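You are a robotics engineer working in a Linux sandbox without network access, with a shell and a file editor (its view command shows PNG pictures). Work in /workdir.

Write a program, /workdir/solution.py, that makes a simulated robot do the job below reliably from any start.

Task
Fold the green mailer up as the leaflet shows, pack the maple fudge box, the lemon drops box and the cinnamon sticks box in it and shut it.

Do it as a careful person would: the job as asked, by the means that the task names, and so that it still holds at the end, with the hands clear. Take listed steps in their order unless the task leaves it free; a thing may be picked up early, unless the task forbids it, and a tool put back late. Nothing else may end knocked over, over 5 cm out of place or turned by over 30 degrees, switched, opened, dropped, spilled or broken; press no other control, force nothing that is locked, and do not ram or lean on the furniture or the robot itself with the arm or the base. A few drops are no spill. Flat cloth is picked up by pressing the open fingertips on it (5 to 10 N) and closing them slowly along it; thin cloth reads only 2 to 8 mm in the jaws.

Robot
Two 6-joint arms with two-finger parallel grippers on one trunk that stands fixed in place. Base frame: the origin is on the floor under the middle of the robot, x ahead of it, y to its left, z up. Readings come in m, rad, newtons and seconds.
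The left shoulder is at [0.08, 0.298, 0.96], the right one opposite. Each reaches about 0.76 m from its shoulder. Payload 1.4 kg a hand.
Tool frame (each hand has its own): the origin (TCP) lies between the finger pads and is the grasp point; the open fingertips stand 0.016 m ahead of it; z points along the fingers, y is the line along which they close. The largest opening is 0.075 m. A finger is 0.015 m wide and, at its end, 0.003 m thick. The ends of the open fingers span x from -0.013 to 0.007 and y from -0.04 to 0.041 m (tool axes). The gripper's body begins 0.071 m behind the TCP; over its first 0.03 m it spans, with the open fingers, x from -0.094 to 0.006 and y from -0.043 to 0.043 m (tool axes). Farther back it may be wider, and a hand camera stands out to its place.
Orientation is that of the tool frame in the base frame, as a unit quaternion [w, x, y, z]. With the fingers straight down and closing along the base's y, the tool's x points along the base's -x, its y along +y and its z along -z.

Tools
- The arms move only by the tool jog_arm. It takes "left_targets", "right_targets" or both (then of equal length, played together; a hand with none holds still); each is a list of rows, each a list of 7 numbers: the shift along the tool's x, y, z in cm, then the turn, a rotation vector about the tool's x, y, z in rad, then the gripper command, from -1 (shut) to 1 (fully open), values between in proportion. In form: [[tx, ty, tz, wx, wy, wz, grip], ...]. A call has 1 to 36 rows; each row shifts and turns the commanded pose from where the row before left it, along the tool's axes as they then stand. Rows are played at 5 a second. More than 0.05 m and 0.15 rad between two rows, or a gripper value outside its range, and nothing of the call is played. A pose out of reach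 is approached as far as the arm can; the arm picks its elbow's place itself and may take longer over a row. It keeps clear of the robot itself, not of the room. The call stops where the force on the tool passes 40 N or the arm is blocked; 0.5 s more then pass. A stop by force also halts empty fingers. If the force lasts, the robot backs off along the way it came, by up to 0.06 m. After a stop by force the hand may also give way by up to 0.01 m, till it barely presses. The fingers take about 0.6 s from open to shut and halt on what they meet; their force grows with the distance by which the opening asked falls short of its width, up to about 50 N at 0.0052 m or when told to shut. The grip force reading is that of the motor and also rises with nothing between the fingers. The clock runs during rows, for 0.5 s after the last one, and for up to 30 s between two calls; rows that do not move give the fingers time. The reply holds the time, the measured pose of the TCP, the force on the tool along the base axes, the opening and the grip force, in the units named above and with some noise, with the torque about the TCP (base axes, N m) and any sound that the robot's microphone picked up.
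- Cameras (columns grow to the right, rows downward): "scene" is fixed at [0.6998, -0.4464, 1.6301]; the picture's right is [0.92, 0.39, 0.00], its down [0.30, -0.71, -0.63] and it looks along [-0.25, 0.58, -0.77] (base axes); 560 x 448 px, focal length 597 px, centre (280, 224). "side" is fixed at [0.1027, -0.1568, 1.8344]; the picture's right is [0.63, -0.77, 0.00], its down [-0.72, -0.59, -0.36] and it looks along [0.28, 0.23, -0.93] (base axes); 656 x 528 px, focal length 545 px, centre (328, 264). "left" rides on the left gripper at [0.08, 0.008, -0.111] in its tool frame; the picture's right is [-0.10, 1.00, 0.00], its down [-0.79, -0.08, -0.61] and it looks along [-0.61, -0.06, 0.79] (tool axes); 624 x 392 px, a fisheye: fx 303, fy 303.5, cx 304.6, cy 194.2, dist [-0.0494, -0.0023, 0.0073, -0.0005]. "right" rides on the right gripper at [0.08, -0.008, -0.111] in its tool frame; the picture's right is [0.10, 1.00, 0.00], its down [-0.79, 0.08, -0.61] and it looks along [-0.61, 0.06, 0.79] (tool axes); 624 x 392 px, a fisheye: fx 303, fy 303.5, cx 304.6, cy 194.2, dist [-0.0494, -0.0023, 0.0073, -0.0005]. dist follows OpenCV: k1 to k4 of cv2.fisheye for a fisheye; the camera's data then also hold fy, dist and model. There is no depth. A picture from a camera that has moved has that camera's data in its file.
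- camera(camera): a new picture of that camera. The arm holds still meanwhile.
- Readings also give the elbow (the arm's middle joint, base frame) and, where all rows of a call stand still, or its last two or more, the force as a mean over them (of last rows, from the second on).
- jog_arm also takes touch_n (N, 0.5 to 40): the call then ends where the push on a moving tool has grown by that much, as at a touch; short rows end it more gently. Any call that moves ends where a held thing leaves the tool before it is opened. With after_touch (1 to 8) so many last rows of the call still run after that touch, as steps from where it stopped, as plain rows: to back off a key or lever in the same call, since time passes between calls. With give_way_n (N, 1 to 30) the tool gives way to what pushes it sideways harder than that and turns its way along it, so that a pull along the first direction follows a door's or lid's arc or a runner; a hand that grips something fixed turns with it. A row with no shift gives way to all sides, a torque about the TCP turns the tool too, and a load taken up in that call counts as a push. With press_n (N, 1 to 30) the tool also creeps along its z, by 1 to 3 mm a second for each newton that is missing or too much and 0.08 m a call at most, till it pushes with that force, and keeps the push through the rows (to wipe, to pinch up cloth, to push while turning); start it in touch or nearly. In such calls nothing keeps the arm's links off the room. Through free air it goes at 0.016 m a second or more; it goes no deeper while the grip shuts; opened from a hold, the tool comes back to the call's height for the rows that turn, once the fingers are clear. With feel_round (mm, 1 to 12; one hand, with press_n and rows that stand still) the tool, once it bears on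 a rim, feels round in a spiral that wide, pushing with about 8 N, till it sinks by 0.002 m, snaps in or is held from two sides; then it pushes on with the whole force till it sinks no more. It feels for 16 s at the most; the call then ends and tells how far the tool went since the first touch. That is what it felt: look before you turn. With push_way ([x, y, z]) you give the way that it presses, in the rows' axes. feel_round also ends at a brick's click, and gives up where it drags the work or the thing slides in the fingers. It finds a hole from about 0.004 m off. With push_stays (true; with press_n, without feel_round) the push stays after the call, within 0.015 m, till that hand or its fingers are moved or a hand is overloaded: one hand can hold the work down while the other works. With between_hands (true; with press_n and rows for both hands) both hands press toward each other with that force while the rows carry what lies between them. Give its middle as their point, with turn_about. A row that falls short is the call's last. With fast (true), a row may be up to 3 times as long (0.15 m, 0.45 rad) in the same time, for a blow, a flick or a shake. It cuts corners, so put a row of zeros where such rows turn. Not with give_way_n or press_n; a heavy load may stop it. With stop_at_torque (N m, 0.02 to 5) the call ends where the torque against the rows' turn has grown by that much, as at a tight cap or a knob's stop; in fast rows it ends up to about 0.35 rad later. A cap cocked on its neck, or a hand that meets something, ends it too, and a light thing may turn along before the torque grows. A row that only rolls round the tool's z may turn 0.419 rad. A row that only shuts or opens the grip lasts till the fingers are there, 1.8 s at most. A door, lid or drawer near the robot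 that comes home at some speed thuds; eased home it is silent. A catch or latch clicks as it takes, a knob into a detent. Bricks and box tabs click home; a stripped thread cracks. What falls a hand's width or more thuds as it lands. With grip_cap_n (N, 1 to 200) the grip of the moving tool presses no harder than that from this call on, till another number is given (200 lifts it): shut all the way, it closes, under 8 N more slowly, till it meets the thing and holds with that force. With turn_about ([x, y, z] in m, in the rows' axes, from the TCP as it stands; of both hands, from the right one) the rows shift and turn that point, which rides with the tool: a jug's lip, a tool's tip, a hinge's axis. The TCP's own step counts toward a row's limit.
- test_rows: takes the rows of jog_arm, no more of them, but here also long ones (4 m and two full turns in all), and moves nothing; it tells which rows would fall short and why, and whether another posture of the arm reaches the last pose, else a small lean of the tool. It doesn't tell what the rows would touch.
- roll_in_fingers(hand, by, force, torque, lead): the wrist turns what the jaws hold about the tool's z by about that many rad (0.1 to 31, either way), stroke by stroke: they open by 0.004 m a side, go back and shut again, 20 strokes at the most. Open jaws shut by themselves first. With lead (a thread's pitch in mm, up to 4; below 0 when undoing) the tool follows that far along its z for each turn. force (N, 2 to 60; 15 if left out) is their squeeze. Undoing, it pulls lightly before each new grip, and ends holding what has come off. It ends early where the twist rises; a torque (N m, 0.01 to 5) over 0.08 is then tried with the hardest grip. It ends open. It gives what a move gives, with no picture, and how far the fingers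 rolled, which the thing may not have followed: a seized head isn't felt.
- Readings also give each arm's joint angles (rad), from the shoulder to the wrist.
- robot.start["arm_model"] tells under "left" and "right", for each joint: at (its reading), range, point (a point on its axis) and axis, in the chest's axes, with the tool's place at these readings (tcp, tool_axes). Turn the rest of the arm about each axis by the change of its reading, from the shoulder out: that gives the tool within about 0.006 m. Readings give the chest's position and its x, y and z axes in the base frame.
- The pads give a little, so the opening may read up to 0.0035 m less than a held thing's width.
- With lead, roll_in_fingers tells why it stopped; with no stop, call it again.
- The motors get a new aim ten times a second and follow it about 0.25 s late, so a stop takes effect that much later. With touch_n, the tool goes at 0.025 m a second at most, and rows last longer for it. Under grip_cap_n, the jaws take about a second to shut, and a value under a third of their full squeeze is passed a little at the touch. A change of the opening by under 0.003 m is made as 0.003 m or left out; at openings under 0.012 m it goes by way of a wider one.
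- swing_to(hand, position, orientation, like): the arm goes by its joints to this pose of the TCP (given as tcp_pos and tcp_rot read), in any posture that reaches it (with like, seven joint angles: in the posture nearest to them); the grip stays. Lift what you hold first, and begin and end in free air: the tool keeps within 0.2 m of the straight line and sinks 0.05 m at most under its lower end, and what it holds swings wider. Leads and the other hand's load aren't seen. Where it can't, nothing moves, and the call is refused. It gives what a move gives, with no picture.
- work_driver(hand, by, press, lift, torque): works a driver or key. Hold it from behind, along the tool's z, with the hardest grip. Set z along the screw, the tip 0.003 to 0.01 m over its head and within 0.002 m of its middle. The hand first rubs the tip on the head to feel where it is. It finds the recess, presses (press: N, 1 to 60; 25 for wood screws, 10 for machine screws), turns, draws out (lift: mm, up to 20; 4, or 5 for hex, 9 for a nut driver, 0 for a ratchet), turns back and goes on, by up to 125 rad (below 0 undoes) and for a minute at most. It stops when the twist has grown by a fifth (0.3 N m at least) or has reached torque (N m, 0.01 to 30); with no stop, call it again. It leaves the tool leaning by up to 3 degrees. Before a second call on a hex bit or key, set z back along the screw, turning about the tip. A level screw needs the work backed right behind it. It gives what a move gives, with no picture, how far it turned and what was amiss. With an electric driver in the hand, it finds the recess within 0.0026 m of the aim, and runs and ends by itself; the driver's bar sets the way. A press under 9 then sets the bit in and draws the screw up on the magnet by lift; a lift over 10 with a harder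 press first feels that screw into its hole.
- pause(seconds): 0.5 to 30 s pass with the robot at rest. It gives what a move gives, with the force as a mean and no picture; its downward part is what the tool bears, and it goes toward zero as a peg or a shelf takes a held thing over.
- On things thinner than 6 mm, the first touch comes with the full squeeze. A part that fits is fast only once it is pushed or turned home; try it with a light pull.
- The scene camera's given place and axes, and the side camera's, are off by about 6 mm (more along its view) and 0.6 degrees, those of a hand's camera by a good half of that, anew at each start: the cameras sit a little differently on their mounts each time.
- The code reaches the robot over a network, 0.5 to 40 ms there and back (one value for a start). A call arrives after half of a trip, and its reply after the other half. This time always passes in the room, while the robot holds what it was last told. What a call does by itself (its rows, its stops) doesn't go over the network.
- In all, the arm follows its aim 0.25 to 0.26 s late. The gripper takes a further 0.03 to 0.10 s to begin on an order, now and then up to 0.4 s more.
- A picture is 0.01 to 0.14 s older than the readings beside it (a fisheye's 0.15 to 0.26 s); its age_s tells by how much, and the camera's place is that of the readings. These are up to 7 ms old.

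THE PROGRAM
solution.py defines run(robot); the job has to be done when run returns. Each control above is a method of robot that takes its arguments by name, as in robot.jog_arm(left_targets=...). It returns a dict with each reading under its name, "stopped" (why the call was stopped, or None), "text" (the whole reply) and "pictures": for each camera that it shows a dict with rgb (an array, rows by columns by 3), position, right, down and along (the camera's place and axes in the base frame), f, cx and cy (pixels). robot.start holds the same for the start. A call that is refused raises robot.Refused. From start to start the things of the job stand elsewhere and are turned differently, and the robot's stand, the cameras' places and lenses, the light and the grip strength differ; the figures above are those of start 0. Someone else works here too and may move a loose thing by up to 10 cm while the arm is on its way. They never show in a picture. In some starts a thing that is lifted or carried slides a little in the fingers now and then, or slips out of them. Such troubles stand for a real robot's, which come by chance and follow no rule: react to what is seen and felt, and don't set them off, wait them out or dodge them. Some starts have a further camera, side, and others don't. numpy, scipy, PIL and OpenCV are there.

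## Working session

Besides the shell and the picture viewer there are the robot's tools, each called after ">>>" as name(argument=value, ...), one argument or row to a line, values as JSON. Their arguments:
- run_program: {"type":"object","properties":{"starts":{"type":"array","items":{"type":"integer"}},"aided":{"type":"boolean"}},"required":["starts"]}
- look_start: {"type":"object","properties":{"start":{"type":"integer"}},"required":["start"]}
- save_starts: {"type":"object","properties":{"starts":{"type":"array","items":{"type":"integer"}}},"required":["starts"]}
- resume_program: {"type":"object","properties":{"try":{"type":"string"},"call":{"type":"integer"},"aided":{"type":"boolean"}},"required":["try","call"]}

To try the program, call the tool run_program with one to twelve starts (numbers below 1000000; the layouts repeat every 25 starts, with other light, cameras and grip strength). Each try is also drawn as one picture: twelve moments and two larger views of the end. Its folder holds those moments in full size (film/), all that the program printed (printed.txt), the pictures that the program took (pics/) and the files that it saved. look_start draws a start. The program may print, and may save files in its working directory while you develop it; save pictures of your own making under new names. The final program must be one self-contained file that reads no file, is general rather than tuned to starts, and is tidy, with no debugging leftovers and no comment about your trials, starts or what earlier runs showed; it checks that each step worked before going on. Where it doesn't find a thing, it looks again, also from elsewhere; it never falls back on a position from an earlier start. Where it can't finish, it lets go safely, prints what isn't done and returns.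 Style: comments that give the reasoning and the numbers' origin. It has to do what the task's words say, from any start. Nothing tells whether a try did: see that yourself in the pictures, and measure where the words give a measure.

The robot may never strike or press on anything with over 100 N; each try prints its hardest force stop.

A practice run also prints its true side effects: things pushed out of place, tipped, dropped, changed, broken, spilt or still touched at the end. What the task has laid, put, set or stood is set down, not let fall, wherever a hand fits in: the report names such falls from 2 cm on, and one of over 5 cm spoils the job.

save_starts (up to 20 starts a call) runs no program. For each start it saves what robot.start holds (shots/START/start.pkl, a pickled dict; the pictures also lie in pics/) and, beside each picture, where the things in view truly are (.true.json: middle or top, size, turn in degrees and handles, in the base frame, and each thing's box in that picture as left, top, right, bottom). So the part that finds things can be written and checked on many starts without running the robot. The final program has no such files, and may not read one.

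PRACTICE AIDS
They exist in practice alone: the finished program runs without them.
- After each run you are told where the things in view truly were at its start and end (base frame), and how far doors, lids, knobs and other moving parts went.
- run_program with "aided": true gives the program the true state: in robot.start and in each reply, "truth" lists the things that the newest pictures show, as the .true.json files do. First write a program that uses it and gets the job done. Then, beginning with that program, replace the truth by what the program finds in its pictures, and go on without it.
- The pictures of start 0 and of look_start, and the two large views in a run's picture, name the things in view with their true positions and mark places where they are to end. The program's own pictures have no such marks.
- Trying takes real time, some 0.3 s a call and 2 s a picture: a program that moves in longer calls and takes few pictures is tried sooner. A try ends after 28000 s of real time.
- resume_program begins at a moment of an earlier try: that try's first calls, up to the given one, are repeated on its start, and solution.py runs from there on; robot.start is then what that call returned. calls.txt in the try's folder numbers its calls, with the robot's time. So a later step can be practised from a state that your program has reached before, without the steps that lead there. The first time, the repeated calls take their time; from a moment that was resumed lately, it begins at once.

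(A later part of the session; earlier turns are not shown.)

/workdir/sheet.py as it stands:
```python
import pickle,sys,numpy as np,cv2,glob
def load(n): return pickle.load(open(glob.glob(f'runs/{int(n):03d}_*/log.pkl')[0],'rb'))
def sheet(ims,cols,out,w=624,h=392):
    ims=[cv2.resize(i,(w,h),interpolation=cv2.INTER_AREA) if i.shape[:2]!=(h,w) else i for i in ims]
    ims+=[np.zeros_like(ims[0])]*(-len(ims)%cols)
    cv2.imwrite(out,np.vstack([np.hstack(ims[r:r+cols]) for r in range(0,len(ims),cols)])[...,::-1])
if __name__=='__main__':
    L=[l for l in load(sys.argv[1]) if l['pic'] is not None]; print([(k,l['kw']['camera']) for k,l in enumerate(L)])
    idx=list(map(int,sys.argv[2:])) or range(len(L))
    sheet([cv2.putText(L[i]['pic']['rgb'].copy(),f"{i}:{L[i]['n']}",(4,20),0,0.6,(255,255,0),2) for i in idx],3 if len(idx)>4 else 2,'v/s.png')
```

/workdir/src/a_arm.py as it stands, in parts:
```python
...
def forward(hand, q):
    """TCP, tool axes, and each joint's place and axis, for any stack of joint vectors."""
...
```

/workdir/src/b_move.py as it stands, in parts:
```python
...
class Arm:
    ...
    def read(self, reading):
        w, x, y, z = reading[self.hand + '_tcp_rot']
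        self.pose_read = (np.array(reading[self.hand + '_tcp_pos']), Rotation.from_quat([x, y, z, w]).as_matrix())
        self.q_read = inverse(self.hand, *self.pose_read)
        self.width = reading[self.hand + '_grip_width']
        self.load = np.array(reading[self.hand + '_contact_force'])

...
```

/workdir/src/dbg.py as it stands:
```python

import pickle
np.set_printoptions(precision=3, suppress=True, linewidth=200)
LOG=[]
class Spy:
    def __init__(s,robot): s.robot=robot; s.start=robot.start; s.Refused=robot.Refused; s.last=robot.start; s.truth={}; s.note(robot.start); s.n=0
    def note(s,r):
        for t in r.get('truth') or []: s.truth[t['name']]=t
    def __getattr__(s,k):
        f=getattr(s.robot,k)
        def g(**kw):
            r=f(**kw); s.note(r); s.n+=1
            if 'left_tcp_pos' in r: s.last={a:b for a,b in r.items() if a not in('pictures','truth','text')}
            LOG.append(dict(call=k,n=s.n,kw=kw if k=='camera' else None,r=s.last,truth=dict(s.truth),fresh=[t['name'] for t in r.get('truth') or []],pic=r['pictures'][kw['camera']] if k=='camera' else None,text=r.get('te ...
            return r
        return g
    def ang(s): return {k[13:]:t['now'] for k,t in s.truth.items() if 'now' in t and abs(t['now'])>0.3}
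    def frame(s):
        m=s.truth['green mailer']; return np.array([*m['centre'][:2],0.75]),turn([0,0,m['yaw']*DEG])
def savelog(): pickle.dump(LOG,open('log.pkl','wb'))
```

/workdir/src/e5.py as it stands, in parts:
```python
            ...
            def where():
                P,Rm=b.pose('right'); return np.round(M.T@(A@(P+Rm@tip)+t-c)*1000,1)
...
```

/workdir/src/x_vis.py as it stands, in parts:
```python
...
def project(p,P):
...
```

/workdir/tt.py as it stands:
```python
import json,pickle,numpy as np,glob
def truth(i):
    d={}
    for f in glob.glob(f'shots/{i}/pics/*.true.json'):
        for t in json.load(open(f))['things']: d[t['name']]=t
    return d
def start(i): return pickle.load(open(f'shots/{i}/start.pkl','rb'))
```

View /workdir/v/s.png

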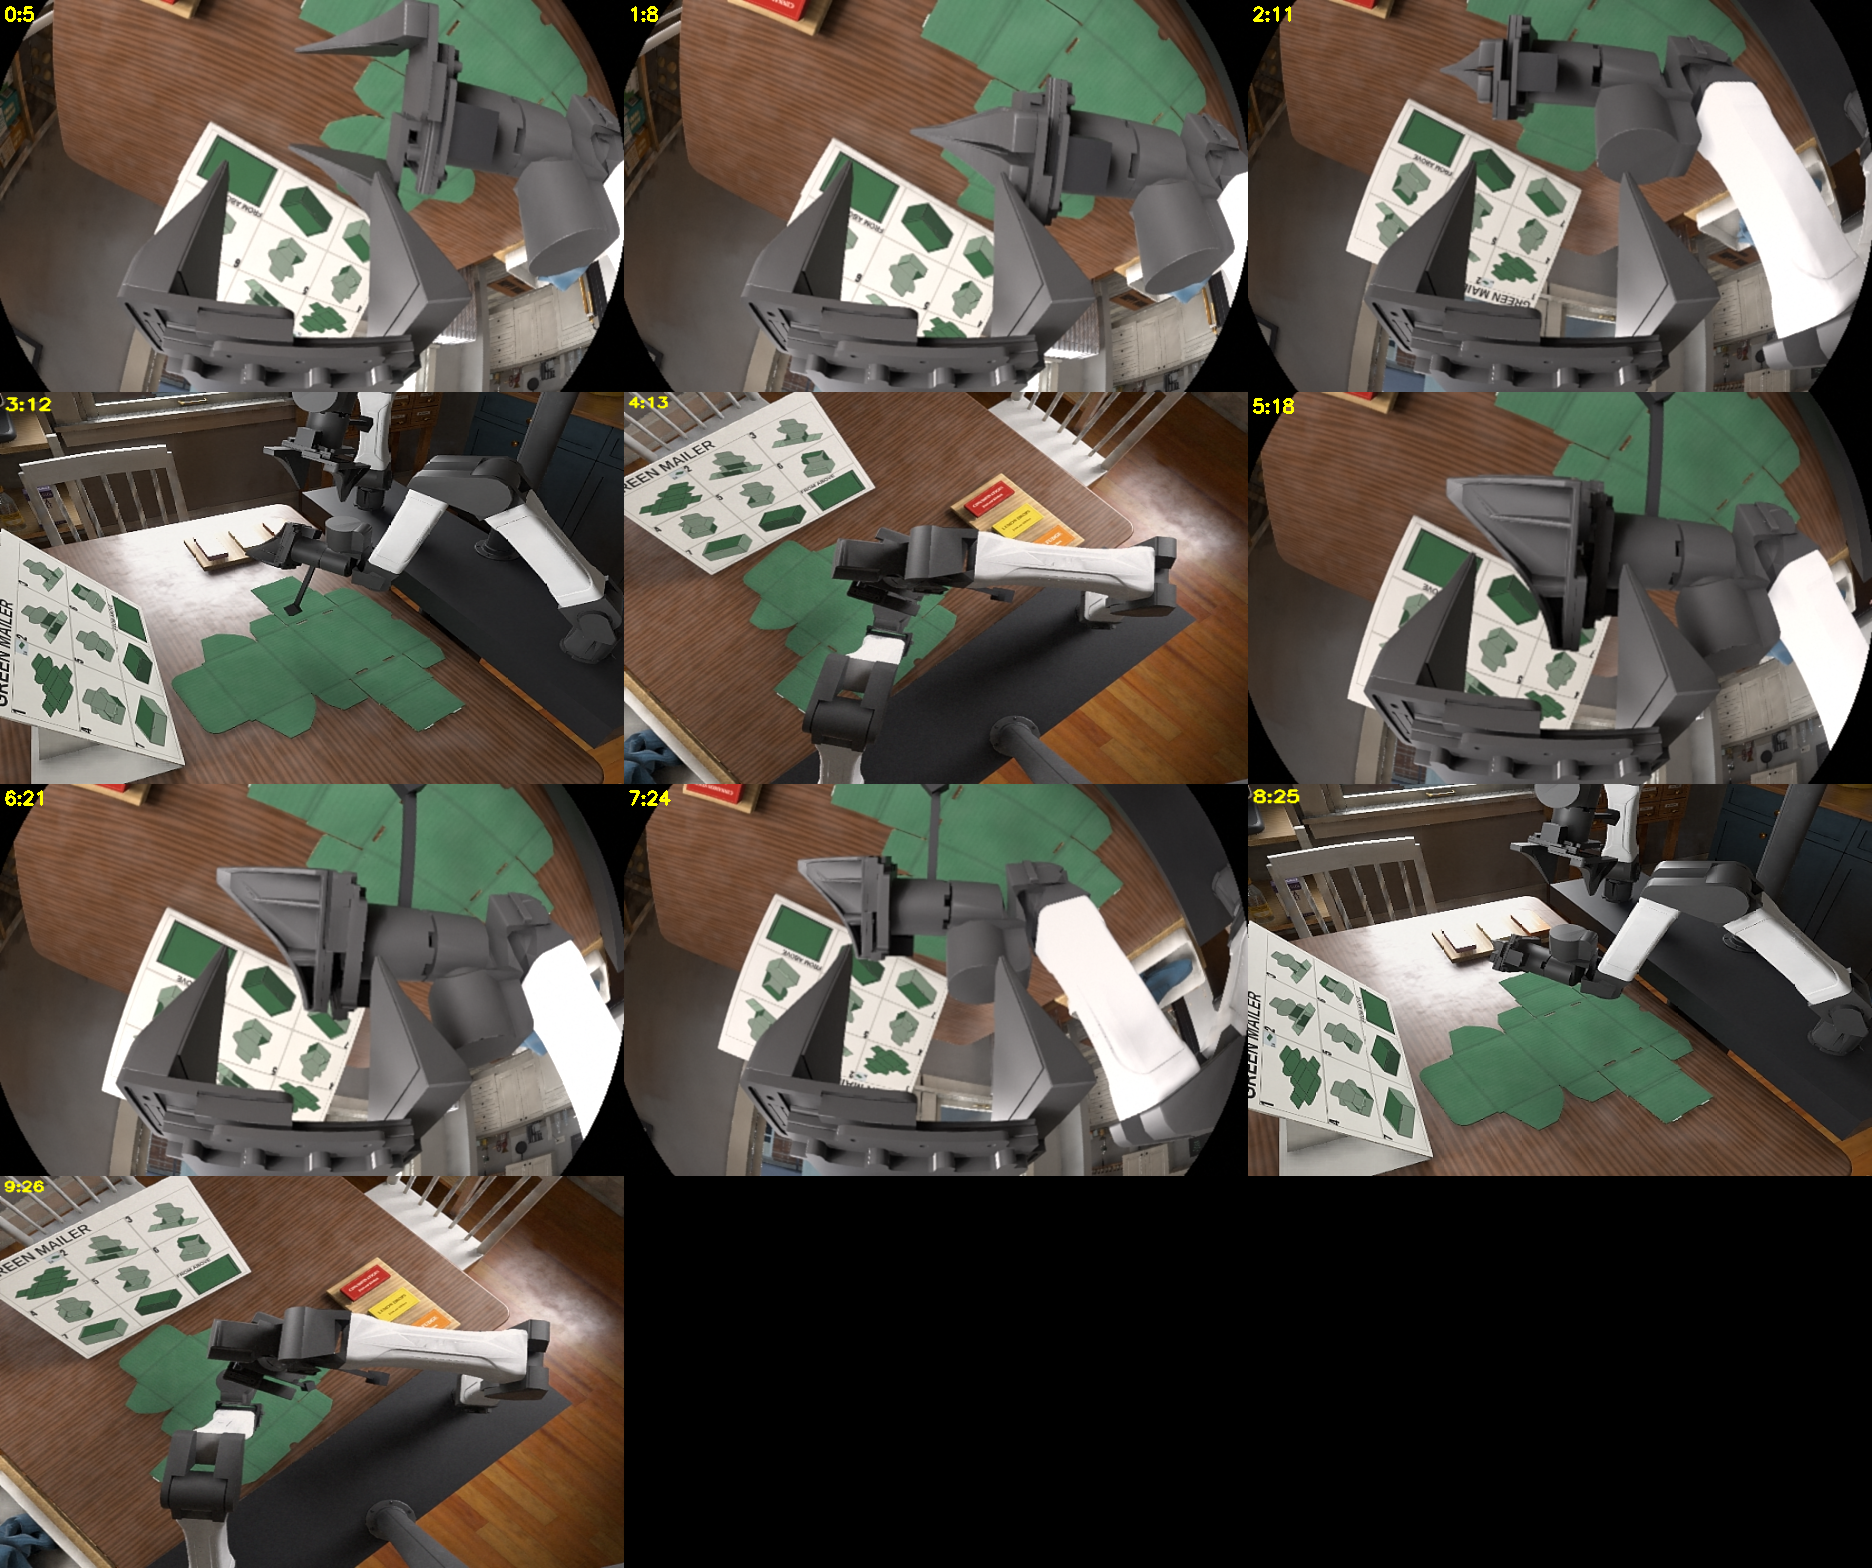

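```bash
cd /workdir; cat > t2.py <<'E'
exec(open('src/a_arm.py').read()); from sheet import *; from cam import project
L=[l for l in load(13) if l['pic'] is not None]; ims=[]
for i,ax,off in ((0,1,-0.02),(1,1,-0.02),(5,0,None),(6,0,None)):
    l=L[i]; r=l['r']; p=np.array(r['left_tcp_pos']); w=r['left_tcp_rot']; R=Rotation.from_quat([*w[1:],w[0]]).as_matrix()
    c=R.T@(l['pic']['position']-p); print(c)
    zs=np.arange(0.04,-0.22,-0.0003); us=np.arange(-0.13,0.11,0.0003); ZZ,UU=np.meshgrid(zs,us)
    P=np.zeros(ZZ.shape+(3,)); P[...,2]=ZZ; P[...,ax]=UU; P[...,1-ax]=(-0.005 if ax==1 else np.sign(c[1])*(0.04 if i==5 else 0.005))
    uv=project(l['pic'],p+P@R.T).astype(np.float32); im=cv2.remap(l['pic']['rgb'],uv[...,0],uv[...,1],cv2.INTER_CUBIC); im=(255*(im/255)**0.6).astype(np.uint8)
    for z in np.arange(40,-220,-20):
        for u in np.arange(-120,110,20): cv2.circle(im,(int((40-z)/0.3),int((u+130)/0.3)),2,(255,0,255) if z and u else (0,255,255),-1)
    ims.append(im)
sheet(ims,2,'v/s.png',ims[0].shape[1],ims[0].shape[0])
E
python t2.py
```

```text
[-0.23062328 -0.00508509 -0.0128535 ]
[-0.23282536 -0.01768929 -0.01310924]
[ 0.00581616 -0.21141485 -0.02782506]
[ 0.00643104 -0.21106801 -0.02741949]
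```

View /workdir/v/s.png

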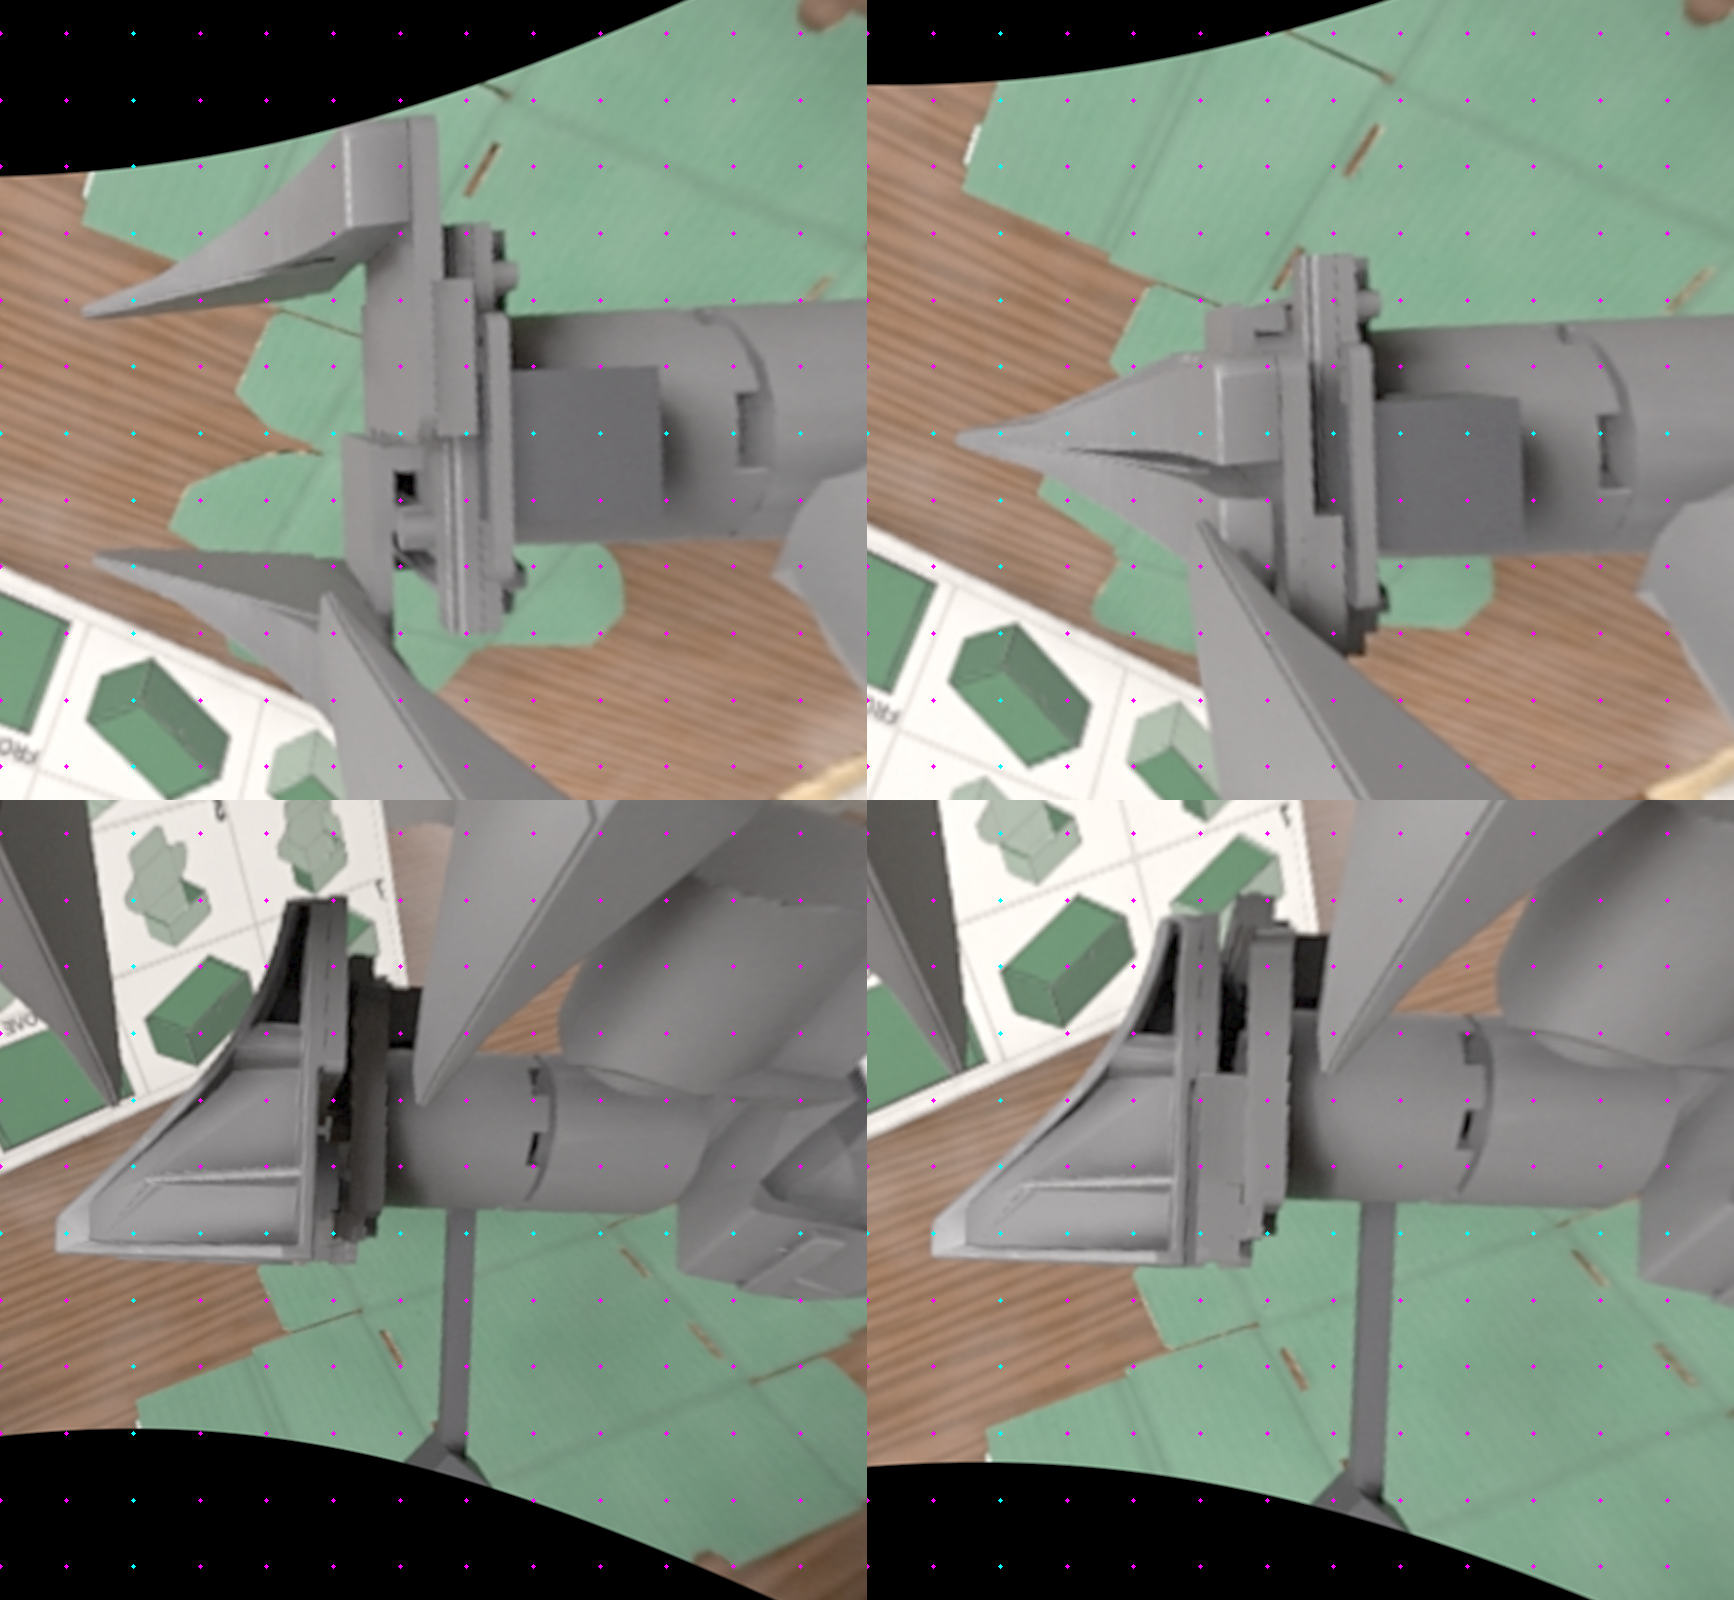

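```bash
cd /workdir
cat > src/c_shape.py <<'E'


# ------------------------------------------------------- the robot's shape
# Measured on pictures that one hand took of the other (mm, tool axes). A finger is a
# fin: at each depth behind its tip it has a thickness and reaches that far to -x.
TIP = 0.016
FIN = np.array([[0, 2.5, -5], [5, 4, -9], [10, 5, -13], [20, 8, -23], [30, 11, -33], [40, 14, -43],
                [50, 17.5, -54], [60, 21, -70], [70, 25, -94], [85, 25, -94]])
FINGER = np.array([[x, y, 16 - depth] for depth, thick, back in FIN
                   for x in np.linspace(6, back, 2 + int(depth // 18)) for y in (0, thick)]) / 1000
HAND_BALLS = np.array([[x, y, -84, 16] for x in (-8, -44, -80) for y in (-30, 0, 30)]
                      + [[-44, 0, z, 32] for z in (-115, -145, -175, -200)] + [[-78, 0, -118, 22]]
                      + [[15, 0, -100, 9], [35, 0, -103, 9], [55, 0, -105, 9], [84, 0, -114, 21]]) / 1000


def finger_points(p, R, opening):
    both = np.vstack([(FINGER + opening / 2 * Y) * [1, side, 1] for side in (1, -1)])
    return p[..., None, :] + both @ np.swapaxes(R, -1, -2)


def arm_balls(hand, q):
    """Balls that cover the hand's body, the wrist motors and the two long links."""
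    p, R, at, axes = forward(hand, q)
    shoulder, elbow, wrist, roll = (at[..., i, :] for i in range(1, 5))
    across, hinge = axes[..., 3, :], axes[..., 4, :]
    balls = [(roll + 0.045 * hinge, 0.034), (roll + 0.072 * hinge, 0.036), (wrist + 0.05 * hinge, 0.036),
             (wrist + 0.012 * across, 0.038), (wrist - 0.012 * across, 0.038)]
    balls += [(elbow + k * (wrist - elbow), r) for k, r in ((0, 0.05), (0.2, 0.055), (0.4, 0.045), (0.6, 0.04), (0.8, 0.038))]
    balls += [(shoulder + k * (elbow - shoulder), 0.042) for k in (0.4, 0.7)]
    centres = np.concatenate([p[..., None, :] + HAND_BALLS[:, :3] @ np.swapaxes(R, -1, -2),
                              np.stack([c for c, _ in balls], -2)], -2)
    return centres, np.r_[HAND_BALLS[:, 3], [r for _, r in balls]]


def box_gap(points, low, high):
    """Signed distance from points to a box along the axes."""
    d = np.maximum(low - points, points - high)
    return np.linalg.norm(np.maximum(d, 0), axis=-1) + np.minimum(d.max(-1), 0)
E
cat > t3.py <<'E'
for f in 'a_arm','c_shape': exec(open(f'src/{f}.py').read())
import pickle,re,collections
np.set_printoptions(precision=3,suppress=True,linewidth=160)
T=pickle.load(open('runs/011_start9/tests.pkl','rb'))
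print(collections.Counter(re.sub(r'[\d.]+','#',t[4]) for t in T).most_common(6)); print([t[4] for t in T if 'body' in t[4]][:3])
cv=lambda q:np.array([-q[0],q[1],q[2],q[3],q[4]-np.pi/2,q[5]])
Q=np.array([[cv(t[2]+(t[1]-t[2])*k/8) for k in range(1,9)] for t in T]); bad=np.array(['every' not in t[4] for t in T])
C,r=arm_balls('left',Q); p,R,_,_=forward('left',Q); F=finger_points(p,R,0.075)
P=np.concatenate([C[...,:-2,:],F],-2); rr=np.r_[r[:-2],np.zeros(F.shape[-2])]
res=[]
for xm in np.arange(0.08,0.2,0.01):
  for zl in (0.6,0.8,0.83,0.85,0.87,0.89,0.9):
    for zh in (0.92,0.94,0.96):
      for ym in (0.36,0.40,0.44):
        d=(box_gap(P,np.array([-0.1,-ym,zl]),np.array([xm,ym,zh]))-rr).min((1,2))
        for m in (0,0.01,0.02,0.03): res.append((int(((d<m)!=bad).sum()),round(xm,2),zl,zh,ym,m,int(((d>m)&bad).sum())))
print(sorted(res)[:12])
_,xm,zl,zh,ym,m,_=sorted(res)[0]; d=(box_gap(P,np.array([-0.1,-ym,zl]),np.array([xm,ym,zh]))-rr).min((1,2))
for i in np.where(bad&(d>m))[0]: print(d[i].round(3),Q[i,-1],p[i,-1],T[i][4][:60])
print(np.sort(d[~bad])[:20])
E
python t3.py
```

```text
[('every row is in reach', 156), ("left hand would fall short: row #, # (row #: the arm would meet the robot's body; short by # m and # rad; no clear posture reaches the last pose from here)", 21), ("left hand would fall short: row #, #, # (row #: the arm would meet the robot's body; short by # m and # rad; no clear posture reaches the last pose from here)", 15), ("left hand would fall short: row # (row #: the arm would meet the robot's body; short by # m and # rad; no clear posture reaches the last pose from here)", 11), ("left hand would fall short: row #, #, #, # (row #: the arm would meet the robot's body; short by # m and # rad; no clear posture reaches the last pose from here)", 9), ("left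 hand would fall short: row # (row #: the arm would meet the robot's body; short by # m and # rad; no clear posture reaches the last pose from here; it does with the tool turned by [-#, #, -#] rad about the base axes)", 8)]
["left hand would fall short: row 8 (row 8: the arm would meet the robot's body; short by 0.043 m and 0.279 rad; no clear posture reaches the last pose from here; it does with the tool turned by [-0.192, -0.157, -0.07] rad about the base axes)", "left hand would fall short: row 7, 8 (row 7: the arm would meet the robot's body; short by 0.024 m and 0.157 rad; no clear posture reaches the last pose from here)", "left hand would fall short: row 5, 6, 7, 8 (row 5: the arm would meet the robot's body; short by 0.023 m and 0.087 rad; no clear posture reaches the last pose from here)"]
[(22, np.float64(0.13), 0.6, 0.94, 0.44, 0, 10), (22, np.float64(0.13), 0.8, 0.94, 0.44, 0, 10), (23, np.float64(0.1), 0.6, 0.92, 0.4, 0.03, 12), (23, np.float64(0.1), 0.6, 0.92, 0.44, 0.03, 11), (23, np.float64(0.1), 0.6, 0.96, 0.36, 0.03, 13), (23, np.float64(0.1), 0.8, 0.92, 0.4, 0.03, 12), (23, np.float64(0.1), 0.8, 0.92, 0.44, 0.03, 11), (23, np.float64(0.1), 0.8, 0.96, 0.36, 0.03, 13), (23, np.float64(0.11), 0.6, 0.92, 0.44, 0.02, 11), (23, np.float64(0.11), 0.6, 0.96, 0.36, 0.02, 13), (23, np.float64(0.11), 0.8, 0.92, 0.44, 0.02, 11), (23, np.float64(0.11), 0.8, 0.96, 0.36, 0.02, 13)]
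0.012 [ 0.245 -0.103  2.647  0.72  -0.374  0.651] [0.196 0.246 0.841] left hand would fall short: row 8 (row 8: the arm would meet
0.021 [-0.581  0.205  2.393  0.61  -0.556 -0.649] [0.193 0.135 0.813] left hand would fall short: row 8 (row 8: the arm would meet
0.013 [-1.162  0.37   2.191  0.149  0.133 -1.046] [ 0.265 -0.023  0.813] left hand would fall short: row 8 (row 8: the arm would meet
0.007 [ 0.865  0.771  2.296  0.753 -0.416  0.671] [0.208 0.332 0.764] left hand would fall short: row 8 (row 8: the arm would meet
0.007 [-0.783 -0.332  2.92  -0.239 -0.371 -0.52 ] [0.213 0.091 0.839] left hand would fall short: row 8 (row 8: the arm would meet
0.022 [-1.029  0.614  1.844  0.516 -0.465 -1.544] [ 0.243 -0.072  0.785] left hand would fall short: row 8 (row 8: the arm would meet
0.018 [ 0.841  0.222  2.451  0.635 -0.161  1.12 ] [0.232 0.394 0.801] left hand would fall short: row 8 (row 8: the arm would meet
0.026 [0.16  0.082 2.789 0.149 0.655 1.694] [0.245 0.397 0.773] left hand would fall short: row 8 (row 8: the arm would meet
0.012 [-0.72   0.337  2.449  0.835  0.541  1.959] [0.209 0.237 0.782] left hand would fall short: row 7, 8 (row 7: the arm would m
0.021 [ 0.076  0.237  2.878 -0.744  0.831 -0.311] [0.291 0.45  0.818] left hand would fall short: row 8 (row 8: the arm would meet
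[-0.04  -0.04  -0.035 -0.034 -0.031 -0.027 -0.025 -0.012 -0.011 -0.009 -0.003 -0.001  0.003  0.004  0.004  0.005  0.006  0.006  0.009  0.009]
```

```bash
cd /workdir; cat >> t3.py <<'E'
print('---')
S=[];B=[]
for t,q in zip(T,Q):
    k=8 if 'every' in t[4] else int(re.search(r'row (\d)',t[4]).group(1))-1
    S+=list(q[max(0,k-3):k]); B+=[0]*len(q[max(0,k-3):k])
    if k<8 and 'body' in t[4]: S.append(q[k]);B.append(1)
S=np.array(S);B=np.array(B,bool); C,r=arm_balls('left',S); p,R,_,_=forward('left',S)
from scipy.optimize import differential_evolution
groups=[slice(0,9),slice(9,14),slice(14,17),slice(17,18),slice(18,23),slice(23,28)]
F=finger_points(p,R,0.075)
def gaps(x):
    lo,hi=np.array([-0.1,-x[3],x[1]]),np.array([x[0],x[3],x[2]])
    d=box_gap(C,lo,hi)-r
    return np.stack([d[:,g].min(1)-x[4+i] for i,g in enumerate(groups)]+[box_gap(F,lo,hi).min(1)-x[10]],1)
def cost(x):
    d=gaps(x).min(1); return np.sum(1/(1+np.exp(np.clip(-d*np.where(B,1,-1)/0.003,-50,50))))
o=differential_evolution(cost,[(0.08,0.16),(0.7,0.9),(0.9,0.98),(0.3,0.5)]+[(-0.04,0.05)]*7,maxiter=40,popsize=8,seed=1,tol=0)
print(o.x,o.fun); g=gaps(o.x); d=g.min(1); print(((d<0)!=B).sum(),len(B),np.bincount(g[B].argmin(1)))
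for i in np.where((d<0)!=B)[0]: print(B[i],g[i],C[i,17])
E
python t3.py | sed -n '/---/,$p'
```

```text
---
[ 0.121  0.788  0.9    0.406 -0.001 -0.011 -0.006 -0.036 -0.001  0.019  0.037] 33.46631964132245
28 844 [ 0  5  2 10  5  0 72]
True [0.056 0.08  0.106 0.13  0.103 0.125 0.002] [0.236 0.178 0.891]
True [0.085 0.031 0.055 0.051 0.053 0.078 0.059] [0.157 0.089 0.801]
False [ 0.047  0.091  0.144  0.214  0.133  0.136 -0.014] [0.32  0.231 0.914]
False [ 0.017  0.062  0.121  0.199  0.114  0.122 -0.039] [0.305 0.22  0.91 ]
True [0.054 0.093 0.041 0.037 0.106 0.116 0.002] [0.144 0.21  0.86 ]
False [ 0.057  0.096  0.111  0.142  0.144  0.17  -0.011] [0.239 0.262 0.947]
True [0.095 0.084 0.068 0.06  0.075 0.082 0.052] [0.166 0.344 0.86 ]
True [0.129 0.143 0.076 0.063 0.104 0.093 0.098] [0.17  0.214 0.803]
True [0.108 0.135 0.056 0.044 0.147 0.133 0.072] [0.15  0.394 0.853]
True [0.059 0.087 0.045 0.042 0.052 0.052 0.017] [0.148 0.408 0.861]
True [0.071 0.024 0.07  0.073 0.038 0.062 0.034] [0.18  0.16  0.814]
True [0.099 0.06  0.068 0.06  0.059 0.071 0.066] [0.166 0.27  0.828]
True [0.07  0.084 0.016 0.022 0.103 0.113 0.039] [0.109 0.413 0.868]
True [0.079 0.067 0.066 0.065 0.08  0.105 0.042] [0.171 0.075 0.849]
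True [0.071 0.117 0.059 0.057 0.12  0.114 0.012] [0.163 0.267 0.8  ]
True [0.081 0.096 0.041 0.031 0.103 0.101 0.038] [0.137 0.003 0.859]
True [0.089 0.121 0.063 0.055 0.096 0.104 0.039] [0.162 0.083 0.837]
False [ 0.038  0.081  0.022  0.036  0.111  0.159 -0.004] [ 0.081 -0.094  0.921]
True [0.109 0.136 0.06  0.048 0.141 0.132 0.07 ] [0.154 0.27  0.87 ]
True [0.083 0.084 0.039 0.028 0.063 0.079 0.044] [0.134 0.041 0.827]
True [0.06  0.087 0.113 0.161 0.131 0.132 0.002] [0.264 0.345 0.93 ]
True [0.057 0.091 0.046 0.044 0.027 0.049 0.002] [0.15  0.136 0.8  ]
True [0.076 0.033 0.063 0.063 0.048 0.071 0.042] [0.169 0.114 0.804]
True [0.064 0.103 0.058 0.057 0.125 0.134 0.008] [0.163 0.099 0.842]
True [0.118 0.109 0.076 0.066 0.076 0.086 0.083] [0.172 0.374 0.831]
True [0.065 0.029 0.062 0.065 0.044 0.074 0.028] [0.171 0.142 0.832]
True [0.05  0.094 0.034 0.048 0.136 0.151 0.003] [0.112 0.306 0.933]
True [0.118 0.114 0.065 0.052 0.068 0.071 0.084] [0.158 0.015 0.824]
```

```bash
cd /workdir; sed -i '/^o=differential/,$d' t3.py; cat >> t3.py <<'E'
from scipy.optimize import least_squares
best=None
for zl in (0.75,0.8,0.85,0.88):
  for zh in (0.89,0.92):
    x0=np.array([0.11,zl,zh,0.42]+[0.02]*7)
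    f=lambda x:np.r_[np.maximum(0,gaps(x).min(1)*np.where(B,1,-1)+0.002),0.02*(x-x0)]
    o=least_squares(f,x0,loss='soft_l1',f_scale=0.004)
    if best is None or o.cost<best.cost: best=o
o=best;print(o.x,o.cost); g=gaps(o.x); d=g.min(1); print(((d<0)!=B).sum(),len(B),np.bincount(g[B].argmin(1)))
for i in np.where(((d<0)!=B)&(abs(d)>0.006))[0]: print(B[i],g[i],C[i,17])
E
python t3.py | sed -n '/---/,$p'
```

```text
---
[ 0.145  0.808  0.846  0.42   0.012 -0.001  0.007  0.008  0.021  0.02   0.019] 0.000182954374617178
10 844 [ 2  3  0 27  1  0 61]
True [0.034 0.079 0.036 0.022 0.122 0.181 0.008] [0.085 0.259 0.897]
True [0.046 0.093 0.03  0.01  0.127 0.187 0.036] [0.105 0.377 0.885]
True [0.056 0.109 0.071 0.058 0.147 0.204 0.019] [0.112 0.306 0.933]
```

```bash
cd /workdir; python - <<'E'
from tt import *
import collections
names=collections.Counter(k for i in range(25) for k in truth(i)); print({k:v for k,v in names.items() if 'mailer ' not in k})
for i in range(25):
    t=truth(i); m=t['green mailer']; b=t['lemon drops box']; y=np.radians(b['yaw']); R=np.array([[np.cos(y),np.sin(y)],[-np.sin(y),np.cos(y)]])
    print(i,'board',b['centre'][:2],b['yaw'],'mailer rel',np.round(R@(np.array(m['centre'][:2])-b['centre'][:2]),3),m['yaw']-b['yaw'],[(k,v) for k,v in t.items() if 'leaf' in k])
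E
python an5.py
```

```text
{'green mailer': 25, 'maple fudge box': 25, 'lemon drops box': 25, 'cinnamon sticks box': 25, 'presents board': 2}
0 board [0.608, 0.0] -45.0 mailer rel [-0.39 -0.01] 9.0 []
1 board [0.608, -0.071] -45.0 mailer rel [-0.382 -0.013] 10.0 []
2 board [0.502, -0.035] -45.0 mailer rel [-0.359 -0.009] 20.0 []
3 board [0.573, -0.035] -45.0 mailer rel [-0.371  0.011] 1.0 []
4 board [0.43, -0.53] -90.0 mailer rel [-0.389 -0.013] 10.0 []
5 board [0.573, -0.106] -45.0 mailer rel [-0.366 -0.003] -20.0 []
6 board [0.643, -0.035] -45.0 mailer rel [-0.392 -0.018] 3.0 []
7 board [0.643, 0.035] -45.0 mailer rel [-0.351 -0.014] -4.0 []
8 board [0.643, -0.035] -45.0 mailer rel [-0.327 -0.015] 1.0 []
9 board [0.33, -0.38] -90.0 mailer rel [-0.42  -0.013] 8.0 []
10 board [0.608, -0.071] -45.0 mailer rel [-0.414 -0.018] -3.0 []
11 board [0.43, -0.53] -90.0 mailer rel [-0.354  0.001] 9.0 []
12 board [0.643, -0.035] -45.0 mailer rel [-0.411 -0.011] -1.0 []
13 board [0.537, -0.071] -45.0 mailer rel [-0.366  0.003] 28.0 []
14 board [0.608, -0.071] -45.0 mailer rel [-0.414  0.006] -33.0 []
15 board [0.573, -0.035] -45.0 mailer rel [-0.347 -0.006] 38.0 []
16 board [0.608, 0.0] -45.0 mailer rel [-0.417  0.006] -20.0 []
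17 board [0.643, -0.035] -45.0 mailer rel [-0.419 -0.011] -23.0 []
18 board [0.573, -0.106] -45.0 mailer rel [-0.385 -0.018] -7.0 []
19 board [0.537, -0.071] -45.0 mailer rel [-0.352 -0.007] 4.0 []
20 board [0.573, -0.106] -45.0 mailer rel [-0.368  0.013] 29.0 []
21 board [0.608, 0.0] -45.0 mailer rel [-0.411 -0.012] 5.0 []
22 board [0.608, -0.071] -45.0 mailer rel [-0.383 -0.001] 25.0 []
23 board [0.608, -0.071] -45.0 mailer rel [-0.322  0.011] -24.0 []
24 board [0.608, -0.071] -45.0 mailer rel [-0.373  0.016] -19.0 []
left dp mean [1.9528 0.8686 0.9533] sd [2.3319 2.2877 2.8573]
 dq mean [ 15.9977   4.1187 -14.4923  11.8661  49.5334   2.0793] sd [ 6.6367 12.1411 21.4378 12.1852  5.4659 13.393 ]
   0 [15.5  0.  -3.3] res 5.8 tg [0. 0.]
   1 [-27.9   4.4  -3.7] res 10.0 tg [ 2.81 11.44]
   2 [-51.5   8.4   4.5] res 20.9 tg [3.81 5.07]
   3 [ 18.5 -15.2  -5.4] res 11.2 tg [-0.08  1.12]
   4 [51.1 -8.8 -5.7] res 2.9 tg [-0.29  0.33]
   5 [      3.  2674753.7      -9.1] res 7.3 tg [-0.  0.]
right dp mean [-6.71    2.6904  1.1284] sd [3.6218 4.3992 1.6003]
 dq mean [ 26.1795 -43.5655  58.3871 -53.1649  34.1698  48.9079] sd [11.7381 13.3584 18.3539 25.5897 14.5064 14.9724]
   0 [26.1  0.  -1.5] res 11.6 tg [0. 0.]
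   1 [-59.2   2.1  -1.9] res 12.9 tg [ 3.88 10.96]
   2 [51.8  1.4 -4.3] res 17.8 tg [3.5  5.06]
   3 [-68.7  30.5 -12.6] res 17.9 tg [-0.02  0.97]
   4 [34.7 17.3 -7.3] res 10.6 tg [-0.28  0.37]
   5 [     48.9 -486240.      -11.4] res 10.4 tg [-0.  0.]
```

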